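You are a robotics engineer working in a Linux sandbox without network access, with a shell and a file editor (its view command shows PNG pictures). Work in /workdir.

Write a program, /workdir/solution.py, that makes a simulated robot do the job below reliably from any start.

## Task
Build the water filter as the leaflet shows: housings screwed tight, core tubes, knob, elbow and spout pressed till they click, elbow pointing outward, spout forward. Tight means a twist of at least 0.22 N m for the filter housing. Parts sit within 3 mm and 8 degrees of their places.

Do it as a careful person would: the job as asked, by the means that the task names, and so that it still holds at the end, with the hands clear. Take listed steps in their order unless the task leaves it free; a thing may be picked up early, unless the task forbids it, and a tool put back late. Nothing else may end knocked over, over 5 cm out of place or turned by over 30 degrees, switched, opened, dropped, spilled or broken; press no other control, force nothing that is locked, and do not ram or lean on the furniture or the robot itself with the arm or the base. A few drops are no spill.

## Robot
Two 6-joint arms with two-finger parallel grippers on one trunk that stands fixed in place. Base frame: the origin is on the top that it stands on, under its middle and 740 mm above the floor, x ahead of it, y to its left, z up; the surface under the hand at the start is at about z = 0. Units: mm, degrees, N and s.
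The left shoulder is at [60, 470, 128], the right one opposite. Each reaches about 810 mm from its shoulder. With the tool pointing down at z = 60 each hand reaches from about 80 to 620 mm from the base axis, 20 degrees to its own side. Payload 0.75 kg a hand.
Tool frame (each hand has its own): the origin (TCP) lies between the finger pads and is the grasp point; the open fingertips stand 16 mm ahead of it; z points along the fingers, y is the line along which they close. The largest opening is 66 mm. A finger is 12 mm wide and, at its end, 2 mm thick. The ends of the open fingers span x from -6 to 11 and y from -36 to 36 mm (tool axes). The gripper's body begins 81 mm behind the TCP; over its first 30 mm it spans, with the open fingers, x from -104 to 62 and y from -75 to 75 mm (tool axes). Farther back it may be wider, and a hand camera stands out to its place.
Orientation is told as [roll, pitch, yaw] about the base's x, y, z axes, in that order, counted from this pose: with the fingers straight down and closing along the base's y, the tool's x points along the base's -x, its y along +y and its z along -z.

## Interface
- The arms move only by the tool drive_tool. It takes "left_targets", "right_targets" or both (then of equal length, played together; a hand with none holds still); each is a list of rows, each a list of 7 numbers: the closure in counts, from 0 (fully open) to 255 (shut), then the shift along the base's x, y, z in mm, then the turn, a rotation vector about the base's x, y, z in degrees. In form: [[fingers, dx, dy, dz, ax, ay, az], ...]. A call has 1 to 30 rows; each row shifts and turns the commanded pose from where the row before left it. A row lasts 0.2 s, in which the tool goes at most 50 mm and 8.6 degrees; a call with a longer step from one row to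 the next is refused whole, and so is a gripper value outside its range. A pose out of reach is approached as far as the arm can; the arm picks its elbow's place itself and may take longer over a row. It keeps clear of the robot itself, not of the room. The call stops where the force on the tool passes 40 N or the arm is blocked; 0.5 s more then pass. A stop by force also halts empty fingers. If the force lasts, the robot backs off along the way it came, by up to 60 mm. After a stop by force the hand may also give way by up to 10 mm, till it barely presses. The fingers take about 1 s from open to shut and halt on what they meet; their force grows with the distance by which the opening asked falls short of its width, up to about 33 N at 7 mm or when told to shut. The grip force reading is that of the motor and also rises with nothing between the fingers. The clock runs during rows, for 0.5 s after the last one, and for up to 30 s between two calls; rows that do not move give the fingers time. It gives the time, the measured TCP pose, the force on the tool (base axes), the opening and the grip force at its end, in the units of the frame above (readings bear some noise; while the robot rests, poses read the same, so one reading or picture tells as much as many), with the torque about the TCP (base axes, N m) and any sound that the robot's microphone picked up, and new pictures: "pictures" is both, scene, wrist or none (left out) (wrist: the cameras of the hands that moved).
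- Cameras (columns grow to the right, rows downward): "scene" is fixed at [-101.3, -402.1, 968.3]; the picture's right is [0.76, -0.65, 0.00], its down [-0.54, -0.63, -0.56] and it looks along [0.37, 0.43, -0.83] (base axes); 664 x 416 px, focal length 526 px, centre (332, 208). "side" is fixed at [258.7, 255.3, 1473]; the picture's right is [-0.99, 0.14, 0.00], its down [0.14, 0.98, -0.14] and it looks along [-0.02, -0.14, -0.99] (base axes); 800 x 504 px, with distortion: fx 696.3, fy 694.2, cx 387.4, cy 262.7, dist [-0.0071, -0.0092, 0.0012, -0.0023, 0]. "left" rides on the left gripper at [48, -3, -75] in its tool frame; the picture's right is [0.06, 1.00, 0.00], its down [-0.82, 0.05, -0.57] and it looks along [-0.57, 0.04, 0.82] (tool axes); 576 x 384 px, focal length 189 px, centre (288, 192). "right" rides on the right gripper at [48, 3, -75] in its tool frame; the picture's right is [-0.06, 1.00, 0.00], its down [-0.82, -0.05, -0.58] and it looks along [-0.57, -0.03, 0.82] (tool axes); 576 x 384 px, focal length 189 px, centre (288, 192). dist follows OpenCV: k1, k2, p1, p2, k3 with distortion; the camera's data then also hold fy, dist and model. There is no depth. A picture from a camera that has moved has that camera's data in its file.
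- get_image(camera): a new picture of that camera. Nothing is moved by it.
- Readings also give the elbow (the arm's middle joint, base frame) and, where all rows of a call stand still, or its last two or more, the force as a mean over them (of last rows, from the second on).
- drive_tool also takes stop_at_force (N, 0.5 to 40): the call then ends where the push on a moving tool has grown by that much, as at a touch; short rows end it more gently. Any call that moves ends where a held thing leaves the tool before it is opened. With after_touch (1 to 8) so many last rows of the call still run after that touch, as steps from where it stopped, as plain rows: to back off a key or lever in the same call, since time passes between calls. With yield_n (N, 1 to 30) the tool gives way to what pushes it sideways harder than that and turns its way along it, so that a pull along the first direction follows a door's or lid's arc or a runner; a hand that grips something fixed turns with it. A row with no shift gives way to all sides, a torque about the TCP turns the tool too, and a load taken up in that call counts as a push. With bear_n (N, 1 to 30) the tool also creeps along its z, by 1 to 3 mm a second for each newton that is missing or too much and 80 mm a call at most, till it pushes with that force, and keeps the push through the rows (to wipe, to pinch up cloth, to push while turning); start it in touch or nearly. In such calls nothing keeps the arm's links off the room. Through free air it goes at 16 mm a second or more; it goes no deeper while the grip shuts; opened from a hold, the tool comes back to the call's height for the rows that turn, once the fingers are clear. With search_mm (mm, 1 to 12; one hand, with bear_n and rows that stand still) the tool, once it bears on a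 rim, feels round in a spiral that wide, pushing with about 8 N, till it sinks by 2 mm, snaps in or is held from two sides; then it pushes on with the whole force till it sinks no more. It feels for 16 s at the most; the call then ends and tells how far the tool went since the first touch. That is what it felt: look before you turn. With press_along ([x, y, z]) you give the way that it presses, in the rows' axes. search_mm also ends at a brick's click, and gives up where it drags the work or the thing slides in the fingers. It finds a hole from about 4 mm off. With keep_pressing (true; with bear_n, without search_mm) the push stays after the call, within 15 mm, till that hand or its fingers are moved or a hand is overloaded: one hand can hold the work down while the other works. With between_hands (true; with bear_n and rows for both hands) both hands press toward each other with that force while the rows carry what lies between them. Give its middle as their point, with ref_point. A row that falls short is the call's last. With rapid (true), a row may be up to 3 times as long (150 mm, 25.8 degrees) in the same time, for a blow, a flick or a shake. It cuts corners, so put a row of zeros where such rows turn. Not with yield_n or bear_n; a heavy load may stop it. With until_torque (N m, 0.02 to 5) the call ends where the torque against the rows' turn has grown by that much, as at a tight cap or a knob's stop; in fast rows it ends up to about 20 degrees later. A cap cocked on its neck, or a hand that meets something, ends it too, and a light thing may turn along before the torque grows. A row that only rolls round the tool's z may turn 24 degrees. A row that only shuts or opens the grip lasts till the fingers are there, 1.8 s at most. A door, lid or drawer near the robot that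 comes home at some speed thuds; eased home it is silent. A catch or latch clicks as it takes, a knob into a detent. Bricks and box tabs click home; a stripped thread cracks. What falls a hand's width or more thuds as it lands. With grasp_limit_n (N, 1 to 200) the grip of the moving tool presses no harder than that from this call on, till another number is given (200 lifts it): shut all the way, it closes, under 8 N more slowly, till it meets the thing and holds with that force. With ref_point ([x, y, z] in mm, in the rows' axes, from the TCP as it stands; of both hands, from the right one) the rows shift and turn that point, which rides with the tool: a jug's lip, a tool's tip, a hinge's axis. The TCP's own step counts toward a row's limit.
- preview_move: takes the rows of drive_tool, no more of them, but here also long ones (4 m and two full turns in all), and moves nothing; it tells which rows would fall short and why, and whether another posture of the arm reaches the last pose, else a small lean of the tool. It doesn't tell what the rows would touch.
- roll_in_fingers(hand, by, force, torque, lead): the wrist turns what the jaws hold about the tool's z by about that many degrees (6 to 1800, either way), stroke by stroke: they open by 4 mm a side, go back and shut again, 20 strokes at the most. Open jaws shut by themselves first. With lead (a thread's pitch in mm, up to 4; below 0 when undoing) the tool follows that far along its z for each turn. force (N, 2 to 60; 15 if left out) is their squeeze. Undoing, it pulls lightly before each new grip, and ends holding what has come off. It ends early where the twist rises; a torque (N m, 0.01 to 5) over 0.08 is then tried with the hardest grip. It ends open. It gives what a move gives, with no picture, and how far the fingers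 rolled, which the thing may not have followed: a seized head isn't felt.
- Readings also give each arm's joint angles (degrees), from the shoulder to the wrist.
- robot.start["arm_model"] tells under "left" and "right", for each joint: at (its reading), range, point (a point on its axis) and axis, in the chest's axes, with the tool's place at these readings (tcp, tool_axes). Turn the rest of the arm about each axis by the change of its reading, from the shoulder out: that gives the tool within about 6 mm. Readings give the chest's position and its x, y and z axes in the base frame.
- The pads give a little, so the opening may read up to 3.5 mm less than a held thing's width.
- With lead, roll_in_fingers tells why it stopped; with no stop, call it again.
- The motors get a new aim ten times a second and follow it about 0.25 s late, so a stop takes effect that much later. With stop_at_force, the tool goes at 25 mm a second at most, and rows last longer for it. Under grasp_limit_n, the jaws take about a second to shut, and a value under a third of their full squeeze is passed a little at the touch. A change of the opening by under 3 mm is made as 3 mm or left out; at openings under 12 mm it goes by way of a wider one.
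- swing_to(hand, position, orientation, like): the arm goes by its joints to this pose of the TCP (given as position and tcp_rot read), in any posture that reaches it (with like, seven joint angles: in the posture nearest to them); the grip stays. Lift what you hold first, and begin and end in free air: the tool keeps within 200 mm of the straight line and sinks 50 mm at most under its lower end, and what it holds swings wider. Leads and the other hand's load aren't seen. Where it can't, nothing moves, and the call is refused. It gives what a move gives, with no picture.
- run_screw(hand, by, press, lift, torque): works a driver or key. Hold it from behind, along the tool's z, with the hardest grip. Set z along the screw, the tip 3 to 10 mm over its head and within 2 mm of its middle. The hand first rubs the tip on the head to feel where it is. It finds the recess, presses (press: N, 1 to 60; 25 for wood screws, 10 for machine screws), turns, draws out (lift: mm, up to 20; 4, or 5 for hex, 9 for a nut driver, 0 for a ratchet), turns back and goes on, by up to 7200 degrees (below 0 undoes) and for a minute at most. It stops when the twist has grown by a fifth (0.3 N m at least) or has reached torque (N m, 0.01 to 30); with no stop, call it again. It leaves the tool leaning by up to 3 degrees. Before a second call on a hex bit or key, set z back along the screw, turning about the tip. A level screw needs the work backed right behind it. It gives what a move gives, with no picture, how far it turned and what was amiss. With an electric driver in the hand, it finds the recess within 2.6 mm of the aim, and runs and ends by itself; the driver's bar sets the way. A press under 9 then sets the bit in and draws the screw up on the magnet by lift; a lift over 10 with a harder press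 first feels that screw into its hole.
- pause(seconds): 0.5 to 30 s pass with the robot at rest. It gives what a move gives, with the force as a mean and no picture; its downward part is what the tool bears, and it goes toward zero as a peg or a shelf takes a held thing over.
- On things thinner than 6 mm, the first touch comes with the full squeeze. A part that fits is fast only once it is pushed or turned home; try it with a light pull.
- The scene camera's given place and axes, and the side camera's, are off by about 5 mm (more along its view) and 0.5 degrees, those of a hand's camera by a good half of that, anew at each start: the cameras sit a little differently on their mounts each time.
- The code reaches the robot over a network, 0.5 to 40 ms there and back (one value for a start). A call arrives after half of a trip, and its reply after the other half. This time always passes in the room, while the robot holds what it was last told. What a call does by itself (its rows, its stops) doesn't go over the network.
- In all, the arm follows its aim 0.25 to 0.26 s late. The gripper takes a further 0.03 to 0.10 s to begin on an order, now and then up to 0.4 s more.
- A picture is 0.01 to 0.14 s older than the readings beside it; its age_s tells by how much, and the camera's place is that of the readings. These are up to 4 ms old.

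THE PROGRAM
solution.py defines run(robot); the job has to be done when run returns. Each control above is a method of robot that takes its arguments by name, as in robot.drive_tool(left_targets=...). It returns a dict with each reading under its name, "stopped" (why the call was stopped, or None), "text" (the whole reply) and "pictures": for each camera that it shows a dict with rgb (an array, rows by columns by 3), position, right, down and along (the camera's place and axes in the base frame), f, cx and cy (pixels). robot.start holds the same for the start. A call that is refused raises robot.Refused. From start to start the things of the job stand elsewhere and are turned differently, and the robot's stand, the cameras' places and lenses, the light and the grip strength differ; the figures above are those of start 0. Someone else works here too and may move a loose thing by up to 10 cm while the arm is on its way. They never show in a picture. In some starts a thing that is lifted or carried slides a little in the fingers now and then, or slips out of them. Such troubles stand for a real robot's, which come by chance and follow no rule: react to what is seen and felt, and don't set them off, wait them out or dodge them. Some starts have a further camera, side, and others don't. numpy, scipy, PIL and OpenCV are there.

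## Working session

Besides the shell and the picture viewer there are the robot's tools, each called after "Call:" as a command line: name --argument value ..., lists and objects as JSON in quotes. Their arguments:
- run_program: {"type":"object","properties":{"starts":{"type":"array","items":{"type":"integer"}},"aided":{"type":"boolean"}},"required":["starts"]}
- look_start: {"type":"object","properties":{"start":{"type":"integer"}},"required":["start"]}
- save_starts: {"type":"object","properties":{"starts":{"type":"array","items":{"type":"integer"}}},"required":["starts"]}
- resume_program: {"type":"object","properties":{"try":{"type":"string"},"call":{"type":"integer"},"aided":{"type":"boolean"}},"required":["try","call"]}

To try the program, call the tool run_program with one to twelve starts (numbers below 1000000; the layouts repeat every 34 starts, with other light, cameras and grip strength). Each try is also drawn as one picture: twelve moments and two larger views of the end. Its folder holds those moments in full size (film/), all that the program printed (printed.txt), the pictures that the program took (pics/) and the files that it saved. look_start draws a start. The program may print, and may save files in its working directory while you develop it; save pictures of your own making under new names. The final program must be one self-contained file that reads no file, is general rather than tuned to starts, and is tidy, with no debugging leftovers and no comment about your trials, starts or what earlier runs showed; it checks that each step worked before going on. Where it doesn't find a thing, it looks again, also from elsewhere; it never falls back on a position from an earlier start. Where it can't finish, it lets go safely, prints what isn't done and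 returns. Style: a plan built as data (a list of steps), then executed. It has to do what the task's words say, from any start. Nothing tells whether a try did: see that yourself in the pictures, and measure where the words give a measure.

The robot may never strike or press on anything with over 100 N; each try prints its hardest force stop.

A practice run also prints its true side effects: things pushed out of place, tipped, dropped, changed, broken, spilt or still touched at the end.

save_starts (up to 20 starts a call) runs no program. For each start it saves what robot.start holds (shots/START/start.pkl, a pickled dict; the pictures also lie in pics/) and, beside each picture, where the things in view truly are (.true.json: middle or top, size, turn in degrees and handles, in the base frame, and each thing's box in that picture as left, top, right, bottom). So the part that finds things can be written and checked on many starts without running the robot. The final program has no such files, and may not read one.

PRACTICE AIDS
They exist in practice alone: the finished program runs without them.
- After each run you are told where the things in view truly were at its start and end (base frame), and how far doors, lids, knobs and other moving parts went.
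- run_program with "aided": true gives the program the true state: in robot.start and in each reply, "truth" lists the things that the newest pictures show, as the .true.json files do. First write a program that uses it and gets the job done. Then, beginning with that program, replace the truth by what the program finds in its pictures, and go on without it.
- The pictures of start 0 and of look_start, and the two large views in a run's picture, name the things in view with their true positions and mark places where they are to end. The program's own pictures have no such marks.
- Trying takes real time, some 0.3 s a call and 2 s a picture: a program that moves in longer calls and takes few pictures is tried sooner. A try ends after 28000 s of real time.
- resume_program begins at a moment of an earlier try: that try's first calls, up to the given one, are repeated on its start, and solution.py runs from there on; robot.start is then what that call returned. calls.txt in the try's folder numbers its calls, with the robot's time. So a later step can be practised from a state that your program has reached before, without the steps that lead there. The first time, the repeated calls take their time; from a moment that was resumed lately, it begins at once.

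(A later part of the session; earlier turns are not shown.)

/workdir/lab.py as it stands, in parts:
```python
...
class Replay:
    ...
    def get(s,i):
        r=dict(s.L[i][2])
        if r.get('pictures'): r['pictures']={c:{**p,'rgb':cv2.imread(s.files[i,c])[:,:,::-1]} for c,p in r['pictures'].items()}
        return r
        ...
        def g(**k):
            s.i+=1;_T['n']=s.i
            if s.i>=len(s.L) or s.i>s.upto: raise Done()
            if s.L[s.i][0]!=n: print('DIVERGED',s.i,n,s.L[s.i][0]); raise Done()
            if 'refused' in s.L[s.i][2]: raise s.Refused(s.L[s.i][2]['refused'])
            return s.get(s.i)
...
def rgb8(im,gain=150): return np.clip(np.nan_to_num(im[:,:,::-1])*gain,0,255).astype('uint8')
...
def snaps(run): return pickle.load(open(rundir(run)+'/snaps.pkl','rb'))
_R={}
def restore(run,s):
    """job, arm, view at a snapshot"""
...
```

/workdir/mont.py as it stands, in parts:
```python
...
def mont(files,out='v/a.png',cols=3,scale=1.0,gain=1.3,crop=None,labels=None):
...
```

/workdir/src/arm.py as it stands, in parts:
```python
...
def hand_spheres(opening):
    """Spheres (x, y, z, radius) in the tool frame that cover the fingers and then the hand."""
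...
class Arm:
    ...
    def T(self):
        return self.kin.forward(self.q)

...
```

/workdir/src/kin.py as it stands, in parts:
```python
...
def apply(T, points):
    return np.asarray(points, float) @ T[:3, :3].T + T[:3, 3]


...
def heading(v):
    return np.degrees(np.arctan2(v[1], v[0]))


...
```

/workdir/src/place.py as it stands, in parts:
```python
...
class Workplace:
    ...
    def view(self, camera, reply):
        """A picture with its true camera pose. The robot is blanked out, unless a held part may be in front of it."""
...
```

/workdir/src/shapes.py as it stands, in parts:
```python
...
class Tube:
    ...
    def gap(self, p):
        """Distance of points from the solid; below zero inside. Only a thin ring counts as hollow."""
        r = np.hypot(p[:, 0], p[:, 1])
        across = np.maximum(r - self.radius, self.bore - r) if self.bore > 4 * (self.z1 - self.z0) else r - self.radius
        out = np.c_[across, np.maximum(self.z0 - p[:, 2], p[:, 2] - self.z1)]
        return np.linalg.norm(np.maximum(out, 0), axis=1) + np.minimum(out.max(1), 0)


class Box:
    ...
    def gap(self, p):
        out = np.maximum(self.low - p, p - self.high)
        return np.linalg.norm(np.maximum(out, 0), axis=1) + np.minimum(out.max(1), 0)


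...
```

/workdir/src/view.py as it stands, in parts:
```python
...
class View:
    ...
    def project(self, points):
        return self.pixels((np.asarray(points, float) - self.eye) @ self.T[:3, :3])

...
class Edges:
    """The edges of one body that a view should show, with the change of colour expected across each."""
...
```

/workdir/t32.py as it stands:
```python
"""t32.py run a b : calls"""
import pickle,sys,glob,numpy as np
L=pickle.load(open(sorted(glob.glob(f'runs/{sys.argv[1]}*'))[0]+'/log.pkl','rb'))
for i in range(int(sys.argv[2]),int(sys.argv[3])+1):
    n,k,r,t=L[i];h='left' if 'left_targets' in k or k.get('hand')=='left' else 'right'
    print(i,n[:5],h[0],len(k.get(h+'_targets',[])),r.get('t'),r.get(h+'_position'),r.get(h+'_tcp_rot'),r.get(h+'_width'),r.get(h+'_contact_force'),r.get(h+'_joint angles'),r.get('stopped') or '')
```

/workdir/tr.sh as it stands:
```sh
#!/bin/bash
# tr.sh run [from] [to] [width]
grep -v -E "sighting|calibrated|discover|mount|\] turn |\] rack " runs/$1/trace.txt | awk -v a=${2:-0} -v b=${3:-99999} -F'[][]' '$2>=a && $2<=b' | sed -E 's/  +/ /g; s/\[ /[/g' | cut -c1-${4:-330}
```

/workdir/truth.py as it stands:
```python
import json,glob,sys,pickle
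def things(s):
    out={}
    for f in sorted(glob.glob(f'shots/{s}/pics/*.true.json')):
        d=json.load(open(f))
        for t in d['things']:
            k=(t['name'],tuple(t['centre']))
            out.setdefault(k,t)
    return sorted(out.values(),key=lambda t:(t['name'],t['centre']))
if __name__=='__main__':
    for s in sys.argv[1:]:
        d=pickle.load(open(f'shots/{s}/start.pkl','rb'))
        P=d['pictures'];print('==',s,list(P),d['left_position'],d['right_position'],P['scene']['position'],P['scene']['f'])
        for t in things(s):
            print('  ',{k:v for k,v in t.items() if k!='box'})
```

```bash
cd /workdir && cat > t33.py <<'E'
exec(open('lab.py').read())
run='016_start13'
ims=[]
for n in (714,715):
    s=[s for s in snaps(run) if s['n']==n and s['tag']=='confirm'][0]
    j,arm,v=restore(run,s);p=j.parts[s['part']];print(j.leaflet.T[:3,3],heading(j.leaflet.T[:3,0]),arm.T[:3,3])
    sp=hand_spheres(26);P=apply(arm.T,sp[:,:3]);g=j.leaflet.gap(P,np.full(len(P),100.))-sp[:,3];k=np.argsort(g)[:4];print(g[k],sp[k],P[k]);k=np.argsort(P[:,2]-sp[:,3])[:3];print(P[k],sp[k])
    print(p.T,p.gap(P,np.full(len(P),100.)).min())
R=_R[run][0]
for n in (714,755,756):
    arm.reply=R.get(n);v=j.view(arm.hand,arm.reply);im=rgb8(v.image,110).copy()
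    e=Edges(v,j.leaflet,[])
    for q in v.project(apply(j.leaflet.T,e.points)): cv2.circle(im,(int(q[0]),int(q[1])),1,(0,0,255),-1)
    ims.append(im)
mont(ims,cols=3,scale=1,gain=1)
E
python t33.py; cat src/shapes.py
```

```text
[538.52  16.63   1.28] 0.3541984113651646 [ 483.18 -159.44   31.66]
[-1.4   6.63 18.88 25.04] [[ -92.    0. -120.   36.]
 [ -55.    0. -125.   22.]
 [  -8.   60.  -92.   23.]
 [  -8.   40.  -92.   23.]] [[ 607.73 -229.9    80.5 ]
 [ 581.13 -220.25  104.85]
 [ 556.78 -141.12  111.51]
 [ 547.85 -158.81  108.77]]
[[ 470.78 -167.15   16.85]
 [ 470.92 -166.87   16.9 ]
 [ 467.51 -165.85   19.15]] [[ -0.82 -14.38  15.     1.06]
 [ -0.82 -14.06  15.     1.06]
 [  3.38 -14.38  15.     1.06]]
[[   0.44    0.13    0.89  412.21]
 [   0.89    0.08   -0.45 -124.31]
 [  -0.13    0.99   -0.08   18.19]
 [   0.      0.      0.      1.  ]] 7.65537067892394
[538.52  16.63   1.28] 0.3541984113651646 [ 485.32 -154.02   30.21]
[-5.18  1.71 17.95 23.74] [[ -92.    0. -120.   36.]
 [ -55.    0. -125.   22.]
 [  -8.   60.  -92.   23.]
 [  -8.   40.  -92.   23.]] [[ 609.7  -224.54   79.4 ]
 [ 582.72 -215.51  103.57]
 [ 557.75 -136.68  111.34]
 [ 548.97 -154.37  108.16]]
[[ 473.17 -161.53   15.11]
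 [ 473.31 -161.25   15.16]
 [ 469.86 -160.3    17.38]] [[ -0.82 -14.38  15.     1.06]
 [ -0.82 -14.06  15.     1.06]
 [  3.38 -14.38  15.     1.06]]
[[   0.44    0.13    0.89  413.63]
 [   0.89    0.09   -0.45 -124.85]
 [  -0.13    0.99   -0.08   18.19]
 [   0.      0.      0.      1.  ]] 1.5206146528408082


# ---------------------------------------------------------------- solids and bodies

class Tube:
    """A cylinder along its frame's z, hollow if bore > 0. Colours are relative to the table's.
    Pictures are searched for its edges if it has edges, and for more than its outline if it has creases."""

    def __init__(self, radius, z0, z1, colour, bore=0.0, frame=np.eye(4), inside=None, side=None, edges=True, creases=True):
        self.radius, self.z0, self.z1, self.bore, self.frame = radius, z0, z1, bore, frame
        self.edges, self.creases = edges, creases
        self.colour = np.array(colour, float)
        self.side = self.colour if side is None else np.array(side, float)
        self.inside = 0.3 * self.colour if inside is None else np.array(inside, float)
        self.centre = apply(frame, (0, 0, (z0 + z1) / 2))
        self.reach = np.hypot(radius, (z1 - z0) / 2)
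        self.back = inv(frame)

    def cast(self, o, d):
        """Distance, colour and normal where each ray first meets the solid."""
        n = len(d)
        best, colour, normal = np.full(n, np.inf), np.zeros((n, 3)), np.zeros((n, 3))
        a = d[:, 0] ** 2 + d[:, 1] ** 2 + 1e-12
        b = o[0] * d[:, 0] + o[1] * d[:, 1]
        for r, way, tint in ((self.radius, -1, self.side), (self.bore, 1, self.inside)):
            if r > 0:
                root = b * b - a * (o[0] ** 2 + o[1] ** 2 - r * r)
                t = (-b + way * np.sqrt(np.maximum(root, 0))) / a
                z = o[2] + t * d[:, 2]
                hit = (root > 0) & (t > 0) & (z >= self.z0) & (z <= self.z1) & (t < best)
                best[hit], colour[hit] = t[hit], tint
                normal[hit, :2] = -way * (o[:2] + t[hit, None] * d[hit, :2]) / r
        if not self.z0 <= o[2] <= self.z1:
            z, up = (self.z1, 1) if o[2] > self.z1 else (self.z0, -1)
            t = (z - o[2]) / np.where(np.abs(d[:, 2]) < 1e-9, 1e-9, d[:, 2])
            r = np.hypot(o[0] + t * d[:, 0], o[1] + t * d[:, 1])
            hit = (t > 0) & (r <= self.radius) & (r >= self.bore) & (t < best)
            best[hit], colour[hit], normal[hit] = t[hit], self.colour, (0, 0, up)
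        return best, colour, normal

    def outline(self, eye, step):
        """Points on the solid's possible edges as seen from eye, with the edges' directions."""
        points, ways = [], []
        for r in (self.radius, self.bore):
            if r > 0:
                a = np.linspace(0, 2 * np.pi, int(np.clip(2 * np.pi * r / step, 10, 90)), endpoint=False)
                for z in (self.z0, self.z1):
                    points.append(np.c_[r * np.cos(a), r * np.sin(a), np.full(len(a), z)])
                    ways.append(np.c_[-np.sin(a), np.cos(a), 0 * a])
        far, count = np.hypot(eye[0], eye[1]), int(np.clip((self.z1 - self.z0) / step, 0, 50))
        if far > self.radius and count:
            z = self.z0 + (np.arange(count) + 0.5) / count * (self.z1 - self.z0)
            for way in (-1, 1):
                a = np.arctan2(eye[1], eye[0]) + way * np.arccos(self.radius / far)
                points.append(np.c_[np.full(count, self.radius * np.cos(a)), np.full(count, self.radius * np.sin(a)), z])
                ways.append(np.tile(EZ, (count, 1)))
        return np.vstack(points), np.vstack(ways)

    def gap(self, p):
        """Distance of points from the solid; below zero inside. Only a thin ring counts as hollow."""
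        r = np.hypot(p[:, 0], p[:, 1])
        across = np.maximum(r - self.radius, self.bore - r) if self.bore > 4 * (self.z1 - self.z0) else r - self.radius
        out = np.c_[across, np.maximum(self.z0 - p[:, 2], p[:, 2] - self.z1)]
        return np.linalg.norm(np.maximum(out, 0), axis=1) + np.minimum(out.max(1), 0)


class Box:
    """A block between two corners of its frame."""

    def __init__(self, low, high, colour, frame=np.eye(4), edges=True):
        self.low, self.high, self.colour = np.array(low, float), np.array(high, float), np.array(colour, float)
        self.frame, self.back, self.edges, self.creases = frame, inv(frame), edges, True
        self.centre = apply(frame, (self.low + self.high) / 2)
        self.reach = np.linalg.norm(self.high - self.low) / 2

    def cast(self, o, d):
        d = np.where(np.abs(d) < 1e-9, 1e-9, d)
        a, b = (self.low - o) / d, (self.high - o) / d
        near = np.minimum(a, b)
        t, face = near.max(1), near.argmax(1)
        t = np.where((t > 0) & (t <= np.maximum(a, b).min(1)), t, np.inf)
        return t, np.tile(self.colour, (len(d), 1)), -np.eye(3)[face] * np.sign(d)

    def outline(self, eye, step):
        points, ways = [], []
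        for axis in range(3):
            count = int(min((self.high[axis] - self.low[axis]) / step, 60))
            for first in (self.low, self.high):
                for second in (self.low, self.high):
                    p = np.tile(first, (count, 1))
                    p[:, axis - 1] = second[axis - 1]
                    p[:, axis] = np.linspace(self.low[axis], self.high[axis], 2 * count + 1)[1::2]
                    points.append(p)
                    ways.append(np.tile(np.eye(3)[axis], (count, 1)))
        return np.vstack(points), np.vstack(ways)

    def gap(self, p):
        out = np.maximum(self.low - p, p - self.high)
        return np.linalg.norm(np.maximum(out, 0), axis=1) + np.minimum(out.max(1), 0)


def rod(a, b, radius, colour):
    """A solid cylinder from a to b."""
    z = unit(np.subtract(b, a))
    x = unit(np.cross(EY if abs(z[1]) < 0.9 else EX, z))
    return Tube(radius, 0, np.linalg.norm(np.subtract(b, a)), colour, frame=pose(np.c_[x, np.cross(z, x), z], a))


class Body:
    """A rigid thing made of solids, with its pose T in the robot's base frame."""

    def __init__(self, name, solids, T=None):
        self.name, self.solids, self.T = name, solids, T
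        self.centre = np.mean([s.centre for s in solids], axis=0)
        self.reach = max(np.linalg.norm(s.centre - self.centre) + s.reach for s in solids)

    def moved(self, T):
        other = copy.copy(self)
        other.T = T
        return other

    def outline(self, eye, step):
        """Edge points and directions in the body's frame, and the solid that each belongs to."""
        eye = apply(inv(self.T), eye)
        points, ways, owner = [], [], []
        for index, solid in enumerate(self.solids):
            if solid.edges:
                near = apply(solid.back, eye)
                p, w = solid.outline(near, step * max(np.linalg.norm(eye - solid.centre), 40))
                points.append(apply(solid.frame, p))
                ways.append(w @ solid.frame[:3, :3].T)
                owner.append(np.full(len(p), index))
        return np.vstack(points), np.vstack(ways), np.concatenate(owner)

    def gap(self, points, within=1e4):
        """Distance of points from the body; it is exact only where it is less than within."""
        local, least = apply(inv(self.T), points), np.full(len(points), 1e4)
        for solid in self.solids:
            away = local - solid.centre
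            near = np.flatnonzero(np.einsum("ij,ij->i", away, away) < (solid.reach + within) ** 2)
            if len(near):
                least[near] = np.minimum(least[near], solid.gap(apply(solid.back, local[near])))
        return least


def cast(bodies, eye, rays):
    """Distance, shaded colour and index of the body that each ray meets first; -1 is the table."""
    depth = np.where(rays[:, 2] < -1e-3, eye[2] / np.maximum(-rays[:, 2], 1e-3), 1e5)
    colour, who = np.ones((len(rays), 3)), np.full(len(rays), -1)

    def grazing(centre, reach, among):
        to = centre - eye
        along = rays[among] @ to
        return among[(to @ to - along ** 2 < reach ** 2) & (along > -reach)]

    for index, body in enumerate(bodies):
        near = grazing(apply(body.T, body.centre), body.reach, np.arange(len(rays)))
        for solid in body.solids if len(near) else ():
            some = grazing(apply(body.T, solid.centre), solid.reach, near)
            if len(some):
                F = body.T @ solid.frame
                t, tint, normal = solid.cast((eye - F[:3, 3]) @ F[:3, :3], rays[some] @ F[:3, :3])
                hit = np.isfinite(t) & ((t < depth[some]) | (who[some] < 0))
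                some = some[hit]
                depth[some], who[some] = t[hit], index
                colour[some] = tint[hit] * (0.64 + 0.36 * np.clip(normal[hit] @ F[2, :3], -0.4, 1))[:, None]
    return depth, colour, who
```

View /workdir/v/a.png

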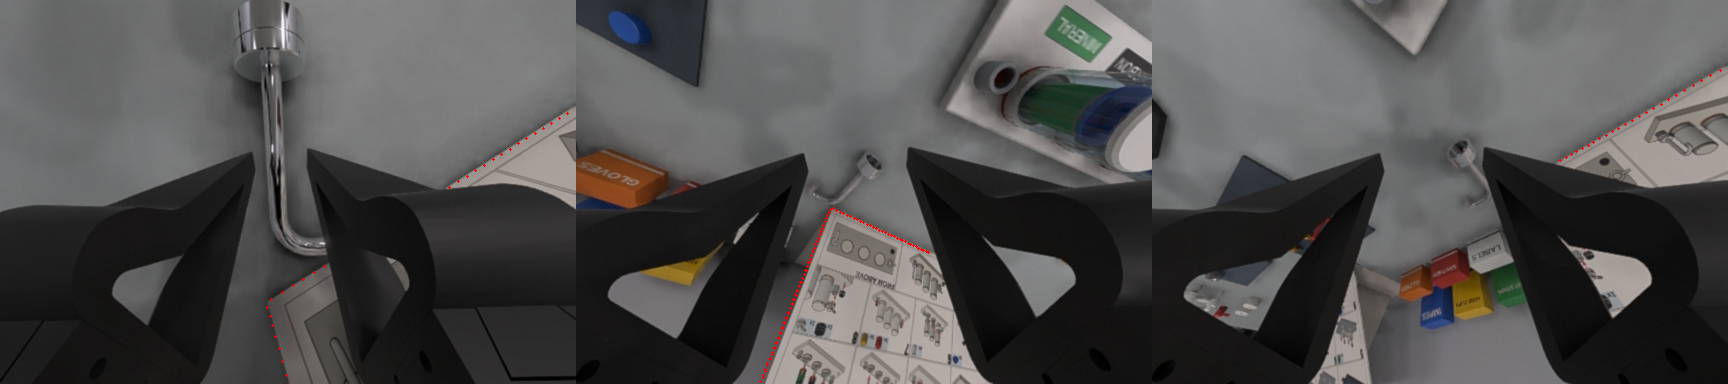

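```bash
cd /workdir && cat src/view.py src/sight.py src/find.py
```

```text
# ---------------------------------------------------------------- pictures and edge fitting

def camera_pose(picture):
    axes = np.array([picture["right"], picture["down"], picture["along"]], float).T
    return pose(Rotation.from_matrix(axes).as_matrix(), picture["position"])


class View:
    """A picture without distortion, scaled so that the table is (1, 1, 1), with its camera's pose T."""

    def __init__(self, picture, T=None, white=(1.0, 1.0, 1.0)):
        self.f, self.middle = float(picture["f"]), np.array([picture["cx"], picture["cy"]], float) - 0.5
        self.T = camera_pose(picture) if T is None else T
        rgb = np.ascontiguousarray(picture["rgb"])
        if picture.get("dist") is not None:
            lens = np.array([[self.f, 0, self.middle[0]], [0, picture.get("fy", self.f), self.middle[1]], [0, 0, 1]])
            square = lens.copy()
            square[1, 1] = self.f
            rgb = cv2.undistort(rgb, lens, np.array(picture["dist"], float), None, square)
        self.white = np.array(white, np.float32)
        self.image = cv2.GaussianBlur(rgb.astype(np.float32), (0, 0), 0.6) / self.white
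        self.usable = np.zeros(rgb.shape[:2], np.uint8)
        self.usable[2:-2, 2:-2] = 1

    @property
    def eye(self):
        return self.T[:3, 3]

    def balance(self, white):
        self.image, self.white = self.image * (self.white / white).astype(np.float32), np.array(white, np.float32)

    def blurred(self, pixels):
        other = copy.copy(self)
        other.image = cv2.GaussianBlur(self.image, (0, 0), pixels)
        return other

    def textured(self):
        """The picture with a fourth channel, which is 1 where it is smooth and 0.7 where it is not."""
        grey = self.image.mean(-1)
        broad = cv2.GaussianBlur(grey, (0, 0), 2.5)
        detail = np.abs(cv2.GaussianBlur(grey, (0, 0), 0.7) - broad) / np.maximum(broad, 0.5)
        return np.dstack([self.image, 1 - np.minimum(6 * cv2.GaussianBlur(detail, (0, 0), 1.5), 0.3)])

    def pixels(self, local):
        return self.middle + self.f * local[..., :2] / np.maximum(local[..., 2:], 1.0)

    def project(self, points):
        return self.pixels((np.asarray(points, float) - self.eye) @ self.T[:3, :3])

    def rays(self, pixels):
        d = np.c_[(pixels - self.middle) / self.f, np.ones(len(pixels))] @ self.T[:3, :3].T
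        return d / np.linalg.norm(d, axis=1, keepdims=True)

    def on_plane(self, pixels, z):
        d = self.rays(np.atleast_2d(np.asarray(pixels, float)))
        return self.eye + d * ((z - self.eye[2]) / np.minimum(d[:, 2:], -1e-3))

    def sees(self, pixels):
        h, w = self.usable.shape
        u, v = np.rint(np.clip(pixels[..., 0], 0, w - 1)), np.rint(np.clip(pixels[..., 1], 0, h - 1))
        return self.usable[v.astype(int), u.astype(int)] > 0

    def colours(self, pixels):
        flat = np.clip(pixels.reshape(-1, 2), -5, 5000).astype(np.float32)
        grid = np.zeros((-(-max(len(flat), 1) // 1024) * 1024, 2), np.float32)
        grid[:len(flat)] = flat
        out = cv2.remap(self.image, grid.reshape(-1, 1024, 2), None, cv2.INTER_LINEAR, borderMode=cv2.BORDER_REPLICATE)
        return out.reshape(-1, 3)[:len(flat)].reshape(*pixels.shape[:-1], 3)


def peaks(profiles, shifts, preference=1.0):
    """Place and height of the best peak of each column; the rows are half a pixel apart."""
    inner = profiles[1:-1]
    worth = np.minimum(inner, 2.0) * ((inner >= profiles[:-2]) & (inner > profiles[2:])) * preference
    row, column = worth.argmax(0) + 1, np.arange(profiles.shape[1])
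    a, b, c = (profiles[row + k, column] for k in (-1, 0, 1))
    return shifts[row] + 0.25 * np.clip((a - c) / np.minimum(a - 2 * b + c, -1e-6), -1, 1), b * (worth.max(0) > 0)


class Edges:
    """The edges of one body that a view should show, with the change of colour expected across each."""

    def __init__(self, view, body, others=(), spacing=2.5, stride=1.0):
        self.view, self.body, self.stride = view, body, stride
        points, ways, owner = body.outline(view.eye, spacing / view.f)
        world = apply(body.T, points)
        pixels = view.project(world)
        along = view.project(world + 0.2 * ways @ body.T[:3, :3].T) - pixels
        keep = view.sees(pixels) & ((world - view.eye) @ view.T[:3, 2] > 15) & (np.abs(along).sum(1) > 1e-4)
        points, owner, world, pixels, along = points[keep], owner[keep], world[keep], pixels[keep], along[keep]
        normal = np.c_[-along[:, 1], along[:, 0]] / np.linalg.norm(along, axis=1, keepdims=True)
        n, scene = len(points), [body, *others]
        offsets = np.array([-0.1, 0.1, -1.3, 1.3])[:, None, None]
        depth, colour, who = cast(scene, view.eye, view.rays((pixels + offsets * normal).reshape(-1, 2)))
        depth, colour, who = depth.reshape(4, n), np.minimum(colour, 255 / view.white).reshape(4, n, 3), who.reshape(4, n)
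        far = np.linalg.norm(world - view.eye, axis=1)
        radius = np.array([getattr(s, "radius", 0.0) for s in body.solids])[owner]
        slack = 1.0 + 0.004 * far + 1.3 * np.sqrt(0.2 * radius * far / view.f)
        mine = ((np.abs(depth[:2] - far) < slack) & (who[:2] == 0)).any(0) & (depth[:2].min(0) > far - slack)
        fine, change = colour[1] - colour[0], colour[3] - colour[2]
        size = np.linalg.norm(change, axis=1)
        plain = (size > 0.17) & (np.sum(fine * change, axis=1) > 0.4 * size ** 2)
        rim = (who[0] != who[1]) | (np.abs(depth[0] - depth[1]) > 2 * slack + 2)
        shiny = np.array([is_shiny(solid) for solid in body.solids])[owner]
        vague = rim & (shiny | ((size < 0.4) & (np.ptp(change, axis=1) < 0.12) & (colour[2].min(1) > 0.6)))
        size[vague], change[vague] = 0.25, 0.25 / np.sqrt(3)
        normal[vague & (depth[1] < depth[0])] *= -1
        keep = mine & (vague | (plain & ~shiny)) & (rim | np.array([solid.creases for solid in body.solids])[owner])
        self.points, self.normal, self.owner, self.size = points[keep], normal[keep], owner[keep], size[keep]
        self.change, self.unknown = change[keep] / size[keep, None], vague[keep]
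        self.found, self.weight = pixels[keep], np.zeros(keep.sum())

    def __len__(self):
        return len(self.points)

    def strength(self, pixels):
        """How well the picture shows the expected step at these pixels (edges on the last axis but one)."""
        beyond = self.view.colours(pixels + self.stride * self.normal)
        step = beyond - self.view.colours(pixels - self.stride * self.normal)
        signed = np.sum(step * self.change, axis=-1)
        signed -= 0.5 * np.linalg.norm(step - signed[..., None] * self.change, axis=-1)
        if self.unknown.any():
            some = self.unknown
            outside = pixels[..., some, None, :] + self.normal[some, None] * (self.stride + np.array([[1.2], [2.6]]))
            rough = np.linalg.norm(self.view.colours(outside) - beyond[..., some, None, :], axis=-1).max(-1)
            signed[..., some] = np.linalg.norm(step[..., some, :], axis=-1) - 0.02 - rough
        return signed / (0.1 + 0.3 * self.size) * self.view.sees(pixels)

    def support(self, poses):
        """Share of the edges that the picture shows, for each of several poses of the body."""
        if not len(self):
            return np.zeros(len(poses))
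        poses = inv(self.view.T) @ np.asarray(poses)
        local = self.points @ poses[:, :3, :3].transpose(0, 2, 1) + poses[:, None, :3, 3]
        return np.clip(self.strength(self.view.pixels(local)), -0.3, 1).mean(1)

    def match(self, T, width):
        """Look across each edge for its place in the picture, with the body at T."""
        if not len(self):
            return
        pixels = self.view.project(apply(T, self.points))
        shifts = np.arange(-width - 0.5, width + 0.75, 0.5)
        profile = self.strength(pixels + shifts[:, None, None] * self.normal)
        shift, height = peaks(profile, shifts, np.exp(-0.5 * (shifts[1:-1, None] / width) ** 2))
        self.found, self.weight = pixels + shift[:, None] * self.normal, np.clip((height - 0.15) / 0.6, 0, 1)

    def misses(self, T, camera=None):
        """Pixel distance of each matched edge from the model's, with the body at T."""
        relative = inv(self.view.T if camera is None else camera) @ T
        return np.sum((self.view.pixels(apply(relative, self.points)) - self.found) * self.normal, axis=1)

    def agreement(self, T, slack):
        return float(np.sum(np.minimum(2 * self.weight, 1) * (np.abs(self.misses(T)) < slack)))


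def solve(misses, weights, x, prior, scale, rounds=3):
    """Robust Gauss-Newton: make misses(x) small, with x known to within prior of zero."""
    x, known = np.array(x, float), np.diag(1.0 / np.asarray(prior, float) ** 2)
    steps = np.diag(np.minimum(np.asarray(prior, float), 1.0) * 1e-3)
    r = misses(x)
    J = np.array([(misses(x + s) - r) / s.sum() for s in steps]).T
    for _ in range(rounds):
        w = weights / (1 + (r / scale) ** 2) ** 2
        information = (J.T * w) @ J + known
        change = -np.linalg.solve(information, J.T @ (w * r) + known @ x)
        x, r = x + change, r + J @ change
    return x, information


def fit(views, body, others, prior, begin=None, widths=(4, 2.5, 1.5, 1.5), place=None, slack=1.0):
    """Refine a body's pose on the edges in the views. Returns the pose, and the count of edges that agree and in all."""
    place = place or (lambda x: nudged(body.T, x, body.centre))
    x = np.zeros(len(prior)) if begin is None else begin
    for turn_index, width in enumerate(widths):
        if turn_index != len(widths) - 1:
            sets = [e for e in (Edges(v, body.moved(place(x)), others) for v in views) if len(e)]
        if not sets:
            return body.T, 0.0, 0
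        for edges in sets:
            edges.match(place(x), width)
        x, _ = solve(lambda y: np.concatenate([e.misses(place(y)) for e in sets]),
                     np.concatenate([e.weight for e in sets]), x, prior, 0.6 * width, 4)
    return place(x), sum(e.agreement(place(x), slack) for e in sets), sum(len(e) for e in sets)


# ---------------------------------------------------------------- the cameras

FINGER_OUTLINE = np.array([(21.1, 29.8, -48), (8.3, 0.5, 16.8), (-1.4, 0, 15.3), (-27.2, 7.1, -56)])


def finger_outline(width, side):
    """Corners of one finger's silhouette, in the tool frame."""
    return (FINGER_OUTLINE + (0, width / 2, 0)) * (1, side, 1)


def table_colour(views):
    """The usual colour of the work top in some views of one camera."""
    x, y = np.meshgrid(np.arange(60, 480, 12.0), np.arange(-400, 400, 12.0))
    points, samples = np.c_[x.ravel(), y.ravel(), 0 * x.ravel()], []
    for view in views:
        pixels = view.project(points)
        samples.append(view.colours(pixels[view.sees(pixels)]) * view.white)
    samples = np.vstack(samples)
    plain = (samples.min(1) > 0.6 * samples.max(1)) & (samples.mean(1) > 40)
    return np.percentile(samples[plain], 45, axis=0) if plain.sum() > 20 else views[0].white


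def hide_fingers(view, tool, width):
    for side in (1, -1):
        corners = view.project(apply(tool, finger_outline(width, side)))
        border = view.middle[0] + 400 * side
        polygon = np.vstack([(border, corners[0, 1] - 25), corners, (corners[3, 0], 500), (border, 500)]).astype(np.int32)
        cv2.fillPoly(view.usable, [polygon], 0)
        cv2.polylines(view.usable, [polygon], True, 0, 5)


def hide_bodies(view, bodies):
    h, w = view.usable.shape
    u, v = np.meshgrid(np.arange(4, w, 8.0), np.arange(4, h, 8.0))
    covered = (cast(bodies, view.eye, view.rays(np.c_[u.ravel(), v.ravel()]))[2] >= 0).reshape(u.shape).astype(np.uint8)
    view.usable[cv2.resize(cv2.dilate(covered, np.ones((3, 3))), (w, h), interpolation=cv2.INTER_NEAREST) > 0] = 0


def fit_mount(views, mount, width):
    """A hand camera's true pose in its tool frame, from the outline of the fingers. Returns it and how sure it is."""
    view = copy.copy(views[0])
    view.image, view.T = np.median([v.image for v in views], axis=0), mount
    points, ways = [], []
    for side in (1, -1):
        corners = finger_outline(width, side)
        for a, b, shares in zip(corners, corners[1:], ((0.15, 0.93, 16), (0.25, 0.75, 4), (0.06, 0.9, 16))):
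            points.append(a + np.linspace(*shares)[:, None] * (b - a))
            ways += [side * unit(b - a)] * shares[2]
    points, x = np.vstack(points), np.zeros(6)
    for reach in (16, 10, 5, 3, 2):
        view.T = nudged(mount, x)
        pixels = view.project(points)
        along = view.project(points + 0.2 * np.array(ways)) - pixels
        normal = np.c_[-along[:, 1], along[:, 0]] / np.linalg.norm(along, axis=1, keepdims=True)
        shifts = np.arange(-reach, reach + 0.1, 0.5)
        grey = {d: view.colours(pixels + (shifts[:, None, None] + d) * normal).mean(-1) for d in (-2, -1, 1, 2)}
        shift, height = peaks((grey[1] - grey[-1]) * (grey[-2] < 0.45 * grey[2]), shifts)
        found = pixels + shift[:, None] * normal
        x, information = solve(lambda y: np.sum((view.pixels(apply(inv(nudged(mount, y)), points)) - found) * normal, axis=1),
                               2.0 * (height > 0.12), x, (3, 3, 3, 0.3, 0.3, 0.3), 0.3 * reach)
    trace("mount", x, np.mean(height > 0.12))  # dbg
    return nudged(mount, x)


def locate(view, body, others, reach):
    """A body's pose as one hand camera sees it, when the camera's aim may be off by reach pixels."""
    coarse = view.blurred(1.2)
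    edges, shifts = Edges(coarse, body, others, 5, stride=2), np.arange(-reach, reach + 1, 3) / view.f
    turns = Rotation.from_rotvec([(a, b, roll) for a in shifts for b in shifts for roll in np.radians((-6, -3, 0, 3, 6))]).as_matrix()
    poses = view.T @ np.array([pose(R) for R in turns]) @ inv(view.T) @ body.T
    best = body.moved(poses[edges.support(poses).argmax()])
    return fit([view], best, others, (20, 20, 20, 8, 8, 8), widths=(6, 4, 3, 2, 1.5, 1.5))


def calibrate(arms, base, sightings):
    """Fit the joints' offsets and the base's place to sightings of it: (arm, joint readings, base's pose in the camera)."""
    def place(x):
        return nudged(base.T, np.array([x[0], x[1], 0, 0, 0, x[2]]))

    def misses(x):
        offsets = dict(zip(arms, x[3:].reshape(-1, 6)))
        return np.concatenate([difference(arm.kin.forward(q + offsets[arm]) @ arm.mount @ seen, place(x), (0, 0, BASE_TOP))
                               / (1, 1, 1, 0.35, 0.35, 0.3) for arm, q, seen in sightings])

    x = np.r_[0, 0, 0, np.concatenate([arm.offset for arm in arms])]
    for scale in (30, 8, 3, 3):
        x, _ = solve(misses, 1.0, x, [12, 12, 3] + [2, 0.8, 0.8, 4, 2.5, 4] * len(arms), scale)
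    for arm, offset in zip(arms, x[3:].reshape(-1, 6)):
        arm.offset = offset
    trace("calibrated", len(sightings), x, misses(x).reshape(-1, 6).std(0))  # dbg
    return place(x)


# ---------------------------------------------------------------- finding things

TABLE_AREA = ((-30.0, -470.0), (720.0, 660.0))
ALL_TURNS, HEIGHTS = range(0, 360, 12), (6.0, 16.0, 29.0, 48.0, 70.0, 116.0)


def tinged(colours):
    """Colours with their hue stressed over their brightness."""
    return 2.2 * colours - 1.2 * colours.mean(-1, keepdims=True)


class Overhead:
    """Plan views of an area, made from several views; at each height the things that end there show sharply."""

    def __init__(self, views, area=TABLE_AREA, step=2.5):
        self.views, self.step, self.layers, self.known = views, step, {}, []
        self.x, self.y = np.meshgrid(*(np.arange(a, b, step) for a, b in zip(*area)), indexing="ij")

    def layer(self, z):
        """Colour and smoothness of the plane at a height, and where it is seen at all."""
        if z not in self.layers:
            points = np.stack([self.x, self.y, z + 0 * self.x], -1).astype(np.float32)
            values, coarseness = [], []
            for view in self.views:
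                local = (points - view.eye.astype(np.float32)) @ view.T[:3, :3].astype(np.float32)
                pixels = view.pixels(local)
                grain = np.einsum("ijk,ijk->ij", local, local) / view.f / max(view.eye[2] - z, 1)
                values.append(cv2.remap(view.textured(), pixels.astype(np.float32), None, cv2.INTER_LINEAR))
                coarseness.append(np.where(view.sees(pixels) & (local[..., 2] > 20) & (grain < 6), grain, np.inf))
            best = np.argsort(coarseness, axis=0)[:5]
            seen = np.isfinite(np.take_along_axis(np.array(coarseness), best, 0))
            ranked = np.sort(np.where(seen[..., None], np.take_along_axis(np.array(values), best[..., None], 0), np.inf), axis=0)
            count = seen.sum(0)[None, ..., None]
            middle = (np.take_along_axis(ranked, np.maximum(count - 1, 0) // 2, 0) + np.take_along_axis(ranked, count // 2, 0))[0] / 2
            self.layers[z] = np.where(count[0] > 0, middle, 1).astype(np.float32), count[0, ..., 0] > 0
        return self.layers[z]

    def under(self, body, margin):
        """Where a body stands, or within a margin of it."""
        covered = np.zeros(self.x.shape, np.uint8)
        for solid in body.solids:
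            corners = apply(body.T @ solid.frame, solid.outline(np.zeros(3), 6.0)[0])
            if corners[:, 2].min() < 60:
                cells = np.rint((corners[:, :2] - (self.x[0, 0], self.y[0, 0])) / self.step).astype(np.int32)
                cv2.fillConvexPoly(covered, cv2.convexHull(cells[:, ::-1].copy()), 1)
        size = 2 * int(margin / self.step) + 1
        return cv2.dilate(covered, cv2.getStructuringElement(cv2.MORPH_ELLIPSE, (size, size))) > 0

    def explain(self, bodies):
        """From now on, take what looks like these bodies in their places for bare table."""
        self.known += [(self.under(body, 6), body.name) for body in bodies]

    def surroundings(self):
        """All wide areas that look unlike the table and are not yet explained."""
        colours = self.unexplained(HEIGHTS[0])[..., :3]
        grey = np.maximum(colours.mean(-1), 0.05)
        odd = ((grey < 0.62) | (np.ptp(colours, axis=-1) > 0.22 * grey)).astype(np.uint8)
        disc = cv2.getStructuringElement(cv2.MORPH_ELLIPSE, (int(75 / self.step) | 1,) * 2)
        return cv2.morphologyEx(cv2.blur(255 * odd, (int(30 / self.step),) * 2) // 150, cv2.MORPH_OPEN, disc)

    def explain_surroundings(self):
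        """From now on, pass over the surroundings."""
        disc = cv2.getStructuringElement(cv2.MORPH_ELLIPSE, (int(36 / self.step) | 1,) * 2)
        self.known.append((cv2.dilate(self.surroundings(), disc) > 0, "surroundings"))

    def unexplained(self, z):
        image = self.layer(z)[0].copy()
        hue = image[..., :3] / np.maximum(image[..., :3].mean(-1, keepdims=True), 0.05)
        for covered, name in self.known:
            if name == "rack":
                covered = covered & (np.linalg.norm(hue - np.divide(WOOD, np.mean(WOOD)), axis=-1) < 0.27)
            elif name == "base":
                covered = covered & (np.ptp(hue, axis=-1) < 0.6)
            image[covered] = 1
        return image


class Surroundings:
    """What lies round the work, such as trays and bins: a low obstacle of unknown shape."""

    T, centre, reach, height = np.eye(4), np.zeros(3), 2000.0, 45.0

    def __init__(self, overhead):
        self.corner, self.step = np.array([overhead.x[0, 0], overhead.y[0, 0]]), overhead.step
        self.distance = cv2.distanceTransform(1 - overhead.surroundings(), cv2.DIST_L2, 3) * overhead.step

    def gap(self, points, within=None):
        cells = np.clip(np.rint((points[:, :2] - self.corner) / self.step).astype(int), 0, np.array(self.distance.shape) - 1)
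        return np.hypot(self.distance[cells[:, 0], cells[:, 1]], np.maximum(points[:, 2] - self.height, 0))


def overlap(part, other):
    """Whether two parts would take up much the same room."""
    return np.mean(other.gap(apply(part.T, part_spheres(part)[:, :3])) < 1.5) > 0.2 or (
        part.kind is other.kind and np.linalg.norm(apply(part.T, part.centre) - apply(other.T, other.centre)) < 0.6 * part.reach)


def stencil(body, step):
    """A body's plan view with a margin of table: colours, weights, and the usual height of what shows."""
    half = int((np.hypot(*apply(body.T, body.centre)[:2]) + body.reach + 12) / step)
    x, y = np.meshgrid(*[(np.arange(-2 * half - 1, 2 * half + 1) + 0.5) * step / 2] * 2, indexing="ij")
    rays = np.c_[x.ravel(), y.ravel(), np.full(x.size, -5000.0)]
    depth, colours, who = cast([body], np.array([0, 0, 5000.0]), rays / np.linalg.norm(rays, axis=1, keepdims=True))
    size = (2 * half + 1,) * 2
    covered = (who == 0).reshape(x.shape).astype(np.float32)
    shade = 1 - 0.5 * (1 - covered) * cv2.GaussianBlur(covered, (0, 0), 10 / step)
    colours = cv2.GaussianBlur(colours.reshape(*x.shape, 3).astype(np.float32) * shade[..., None], (0, 0), 3 / step)
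    inside = cv2.resize(covered, size, interpolation=cv2.INTER_AREA)
    weights = cv2.dilate(inside, cv2.getStructuringElement(cv2.MORPH_ELLIPSE, (11, 11) if is_shiny(body.solids[0]) else (7, 7)))
    return cv2.resize(colours, size, interpolation=cv2.INTER_AREA), weights / weights.sum(), np.percentile(5000 - depth[who == 0], 60)


def candidates(overhead, body, turns, count):
    """The likeliest poses of a body that rests on a top as its own pose says, each with its likeness."""
    colours, weights, height = stencil(body, overhead.step)
    half, image = len(weights) // 2, overhead.unexplained(min(HEIGHTS, key=lambda z: abs(z - height)))
    if is_shiny(body.solids[0]):
        image, colours = image[..., 3:], np.maximum(4 * cv2.GaussianBlur(colours, (0, 0), 1.4)[..., :1] - 3, 0.7)
    else:
        image, colours = tinged(image[..., :3]), tinged(colours)
    usual = np.tensordot(weights, colours, 2)
    energy = np.sum(weights[..., None] * (colours - usual) ** 2)
    powers = np.dstack([image, np.sum(image ** 2, axis=-1)])
    best, yaws = np.full(overhead.x.shape, -np.inf), np.zeros(overhead.x.shape)
    for yaw in turns:
        turning = cv2.getRotationMatrix2D((half, half), yaw, 1)
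        pattern = cv2.warpAffine(np.dstack([weights[..., None] * (colours - usual), weights]), turning, weights.shape)
        means = cv2.filter2D(powers, -1, pattern[..., -1] / pattern[..., -1].sum())
        shared = sum(cv2.filter2D(image[..., c], -1, pattern[..., c]) for c in range(len(usual)))
        scatter = means[..., -1] + np.sum(0.3 * (means[..., :-1] - usual) ** 2 - means[..., :-1] ** 2, axis=-1)
        likeness = 2 * shared / (energy + scatter)
        yaws[likeness > best], best = yaw, np.maximum(best, likeness)
    found = []
    for _ in range(count):
        k = np.unravel_index(best.argmax(), best.shape)
        found.append((best[k], at(overhead.x[k], overhead.y[k]) @ spun(yaws[k]) @ body.T))
        best[np.hypot(overhead.x - overhead.x[k], overhead.y - overhead.y[k]) < max(0.5 * body.reach, 12)] = -np.inf
    return found


def sweep(views, body, others, poses):
    """Of many poses near the body's own, the one whose edges the views bear out best."""
    sets = [Edges(view.blurred(1.2), body, others, 4, stride=1.5) for view in views]
    support = [sum(len(edges) * edges.support(some) for edges in sets) for some in np.array_split(poses, len(poses) // 1000 + 1)]
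    return poses[np.concatenate(support).argmax()]


def spread(T, xs, ys, yaws=(0,)):
    """A pose shifted over a grid, and turned about its own upright."""
    turned = [pose(turn(EZ, yaw) @ T[:3, :3], T[:3, 3]) for yaw in yaws]
    shifts = np.zeros((len(xs) * len(ys), 1, 4, 4))
    shifts[:, 0, :2, 3] = list(itertools.product(xs, ys))
    return (shifts + turned).reshape(-1, 4, 4)


def nearest_views(views, body, count):
    """The views that show a body largest."""
    middle, ranked = apply(body.T, body.centre), []
    around = middle + 0.6 * body.reach * np.vstack([np.zeros(3), np.eye(3), -np.eye(3)])
    for view in views:
        share = np.mean(view.sees(view.project(around)))
        if share > 0.5 and (middle - view.eye) @ view.T[:3, 2] > 20:
            ranked.append((np.linalg.norm(middle - view.eye) / view.f / share ** 2, len(ranked), view))
    return [view for _, _, view in sorted(ranked)[:count]]


def hue_miss(views, body, others):
    """How far the hue that the views show on a body is from its own."""
    misses = []
    for view in views:
        middle = apply(body.T, body.centre)
        steps = np.linspace(-1, 1, 15) * view.f * body.reach / np.linalg.norm(middle - view.eye)
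        pixels = view.project(middle) + np.array(list(itertools.product(steps, steps)))
        pixels = pixels[view.sees(pixels)]
        _, expected, who = cast([body, *others], view.eye, view.rays(pixels))
        seen, expected = view.colours(pixels[who == 0]) + 0.15, expected[who == 0] + 0.15
        misses += list(np.linalg.norm(seen / seen.mean(1, keepdims=True) - expected / expected.mean(1, keepdims=True), axis=1))
    return np.median(misses) if misses else 1.0


def examine(views, body, others, prior=(4, 4, 0.7, 0.3, 0.3, 6), widths=(4, 2.5, 2), hue=0.25):
    """Fit a guessed pose to the views that show it best. Returns how well they bear it out (0 to 1), and the pose."""
    views = nearest_views(views, body, 4) if len(views) > 1 else views
    T, agreed, count = fit(views, body, others, prior, widths=widths, slack=1.3)
    return agreed / (count + 12) * np.clip(2 - hue_miss(views, body.moved(T), others) / hue, 0, 1), T
```

```bash
cd /workdir && ./tr.sh 016_start13 205 236 170 | grep  "settle\|resync\|choose\|route"; python t32.py 016_start13 211 232 | cut -c1-170; python - <<'E'
import pickle,numpy as np
L=pickle.load(open('/workdir/runs/016_start13/log.pkl','rb'))
for i in (213,214,215,217,218):
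    k=L[i][1];print(i,np.array(k.get('left_targets') or k.get('right_targets')).round(1).tolist(),[l for l in L[i][2]['text'].split('\n') if not l.startswith(('left_','right_','chest'))])
E
```

```text
[205] resync right [-0.2 0.2 0.6] [-0.13 -0.06 0.02 -0.05 0.22 -0.09] [-0.07 -0.09 -0.31 0.02 0.16 0.17]
[205] choose sediment top disc left 0.12 11 0 21 [432.69 82.77 1.25] None
[206] route 45 20 4
[208] settle 0 [-1.18 -3.95 1.77 -0.1 0. 0.26]
[209] settle 1 [-0.74 0.15 -0.96 0.17 0.55 0.25]
[213] settle 0 [-0.07 -0.63 -1.49 0.22 0.23 0.02]
[227] resync left [0.09 0.23 1.46] [0.16 -0.89 -0.31 0.09 0.16 -0.2 ] [-0.04 -0.03 -0.11 0.23 0.18 0.02]
[229] settle 0 [-1.2 0.27 -5.98 0.67 0.32 0.05]
[230] settle 1 [-1.16 -0.5 -4.3 0.46 0.24 0.05]
[231] settle 2 [-0.08 -0.22 -1.01 0.23 -0.24 0.05]
211 drive l 6 431.0 [436.8, 75.8, 54.2] [3.4, -1.4, -47.4] 20.4 [-1.8, 1.8, -7.0] [47.5, 42.3, 0.0, 58.6, -3.5, 77.8, 0.8] 
212 drive l 16 435.3 [228.2, 65.3, 160.0] [3.0, -1.0, -66.3] 20.4 [4.1, -9.3, 4.1] [68.8, 15.6, 0.0, 82.4, -3.1, 81.2, 3.0] 
213 drive l 2 436.9 [228.0, 66.7, 161.0] [3.2, -2.1, -66.4] 20.4 [6.9, -15.5, 2.8] [68.9, 14.6, 0.0, 83.7, -3.3, 79.8, 3.0] 
214 drive l 2 437.9 [228.7, 66.2, 161.1] [3.2, -2.3, -66.1] 20.4 [0.8, -0.4, 2.3] [68.8, 14.6, 0.0, 83.7, -3.4, 79.6, 3.2] 
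215 drive l 2 438.8 [228.3, 67.4, 160.8] [3.2, -2.0, -66.1] 20.4 [-4.3, 10.7, -4.4] [68.8, 14.6, 0.0, 83.7, -3.3, 80.0, 3.3] 
216 drive l 29 445.1 [229.0, 67.5, 161.6] [3.0, -1.9, -66.2] 20.4 [-1.2, 4.3, 0.1] [68.6, 14.6, 0.0, 83.5, -3.1, 80.2, 2.9] 
217 drive l 2 446.1 [227.9, 66.8, 161.5] [3.0, -1.9, -66.2] 20.4 [-1.6, 3.7, -1.4] [68.8, 14.6, 0.0, 83.5, -3.2, 80.2, 3.1] 
218 drive l 2 447.0 [228.3, 65.9, 161.7] [3.0, -2.2, -66.3] 20.4 [-2.2, 6.4, 0.6] [68.8, 14.6, 0.0, 83.4, -3.2, 79.9, 3.1] 
219 drive l 30 453.7 [230.4, 63.9, 161.5] [3.2, -2.8, -66.3] 20.4 [-1.4, 1.7, -0.9] [68.7, 14.8, 0.0, 83.3, -3.4, 79.4, 3.0] 
220 drive l 21 458.4 [230.2, 67.3, 161.2] [3.1, -1.8, -66.0] 20.4 [-3.0, 7.0, -1.7] [68.5, 14.8, 0.0, 83.2, -3.2, 80.3, 3.0] 
221 drive l 2 459.3 [228.8, 66.6, 161.7] [3.1, -1.8, -66.2] 20.4 [-2.8, 11.7, -5.1] [68.7, 14.9, 0.0, 83.2, -3.2, 80.4, 3.0] 
222 drive l 2 460.3 [228.6, 65.7, 159.6] [2.9, -2.1, -66.2] 20.4 [4.2, -11.3, 3.4] [68.7, 14.8, 0.0, 83.6, -3.0, 79.7, 3.0] 
223 drive l 2 461.2 [228.5, 66.2, 159.5] [2.9, -2.0, -66.2] 20.4 [-1.4, 3.3, -1.7] [68.7, 14.8, 0.0, 83.6, -3.0, 79.8, 3.0] 
224 drive l 2 462.2 [228.6, 66.2, 159.5] [2.9, -2.0, -66.2] 20.4 [-1.7, 4.0, -0.3] [68.7, 14.8, 0.0, 83.6, -3.0, 79.8, 3.0] 
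225 drive l 1 462.9 [229.2, 66.3, 159.6] [2.9, -2.0, -66.1] 20.4 [-1.7, 4.0, -5.7] [68.6, 14.8, 0.0, 83.6, -3.0, 79.8, 3.0] 
226 drive l 3 464.1 [229.7, 66.1, 170.3] [3.0, -1.9, -66.1] 20.4 [1.1, -4.0, -4.2] [68.6, 14.7, 0.0, 81.7, -3.1, 81.9, 3.0] 
227 swing l 0 464.8 [229.8, 66.3, 171.8] [3.1, -2.1, -66.1] 20.4 [2.5, -3.3, -4.1] [68.6, 14.5, 0.0, 81.7, -3.2, 81.9, 3.0] 
228 drive l 6 466.5 [226.8, 65.6, 169.0] [3.5, -0.3, -96.0] 20.4 [1.3, -1.3, 2.0] [68.9, 14.5, 0.0, 82.2, -3.0, 81.5, -26.7] 
229 drive l 2 468.0 [227.3, 65.6, 166.0] [3.6, -0.5, -96.1] 20.4 [0.8, -4.0, 5.4] [68.8, 14.5, 0.0, 82.8, -3.0, 80.6, -26.9] 
230 drive l 2 468.9 [227.3, 66.3, 164.3] [3.5, -0.3, -96.1] 20.4 [0.2, -1.8, 4.0] [68.8, 14.5, 0.0, 83.1, -3.0, 80.6, -26.9] 
231 drive l 2 470.0 [226.4, 66.0, 160.9] [3.0, -0.1, -96.1] 20.4 [-2.2, 3.2, 3.8] [68.8, 14.9, 0.0, 83.2, -2.7, 80.5, -26.9] 
232 drive l 2 470.9 [226.3, 65.8, 157.7] [2.8, 0.3, -96.1] 20.4 [-1.5, 5.5, 0.5] [68.8, 15.3, 0.0, 83.2, -2.7, 80.5, -26.9] 
213 [[255.0, 2.1, 1.4, 7.3, -1.0, -0.6, 0.2], [255.0, -0.2, 0.7, -0.2, -0.7, -0.4, -0.1]] ['t: 436.9', "left joints allow a turn about the tool's z of: [170.0, -170.0]"]
214 [[255.0, 0.3, -1.9, -6.6, 0.6, 0.3, 0.1], [255.0, 0.2, -0.7, -3.0, 0.3, 0.1, 0.1]] ['t: 437.9', "left joints allow a turn about the tool's z of: [170.0, -170.0]"]
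215 [[255.0, -0.6, 1.5, 3.0, -0.1, 0.1, 0.1], [255.0, -0.6, -0.3, -4.6, 0.6, 0.4, -0.3]] ['t: 438.8', "left joints allow a turn about the tool's z of: [170.0, -170.0]"]
217 [[255.0, 0.3, -0.3, 5.2, -0.7, -0.4, -0.1], [255.0, -0.9, -1.6, -3.0, 0.2, 0.1, -0.2]] ['t: 446.1', "left joints allow a turn about the tool's z of: [170.0, -170.0]"]
218 [[255.0, 1.3, 1.5, 2.9, -0.2, -0.1, 0.3], [255.0, 0.4, -0.9, -4.5, 0.4, 0.2, -0.1]] ['t: 447.0', "left joints allow a turn about the tool's z of: [170.0, -170.0]"]
```

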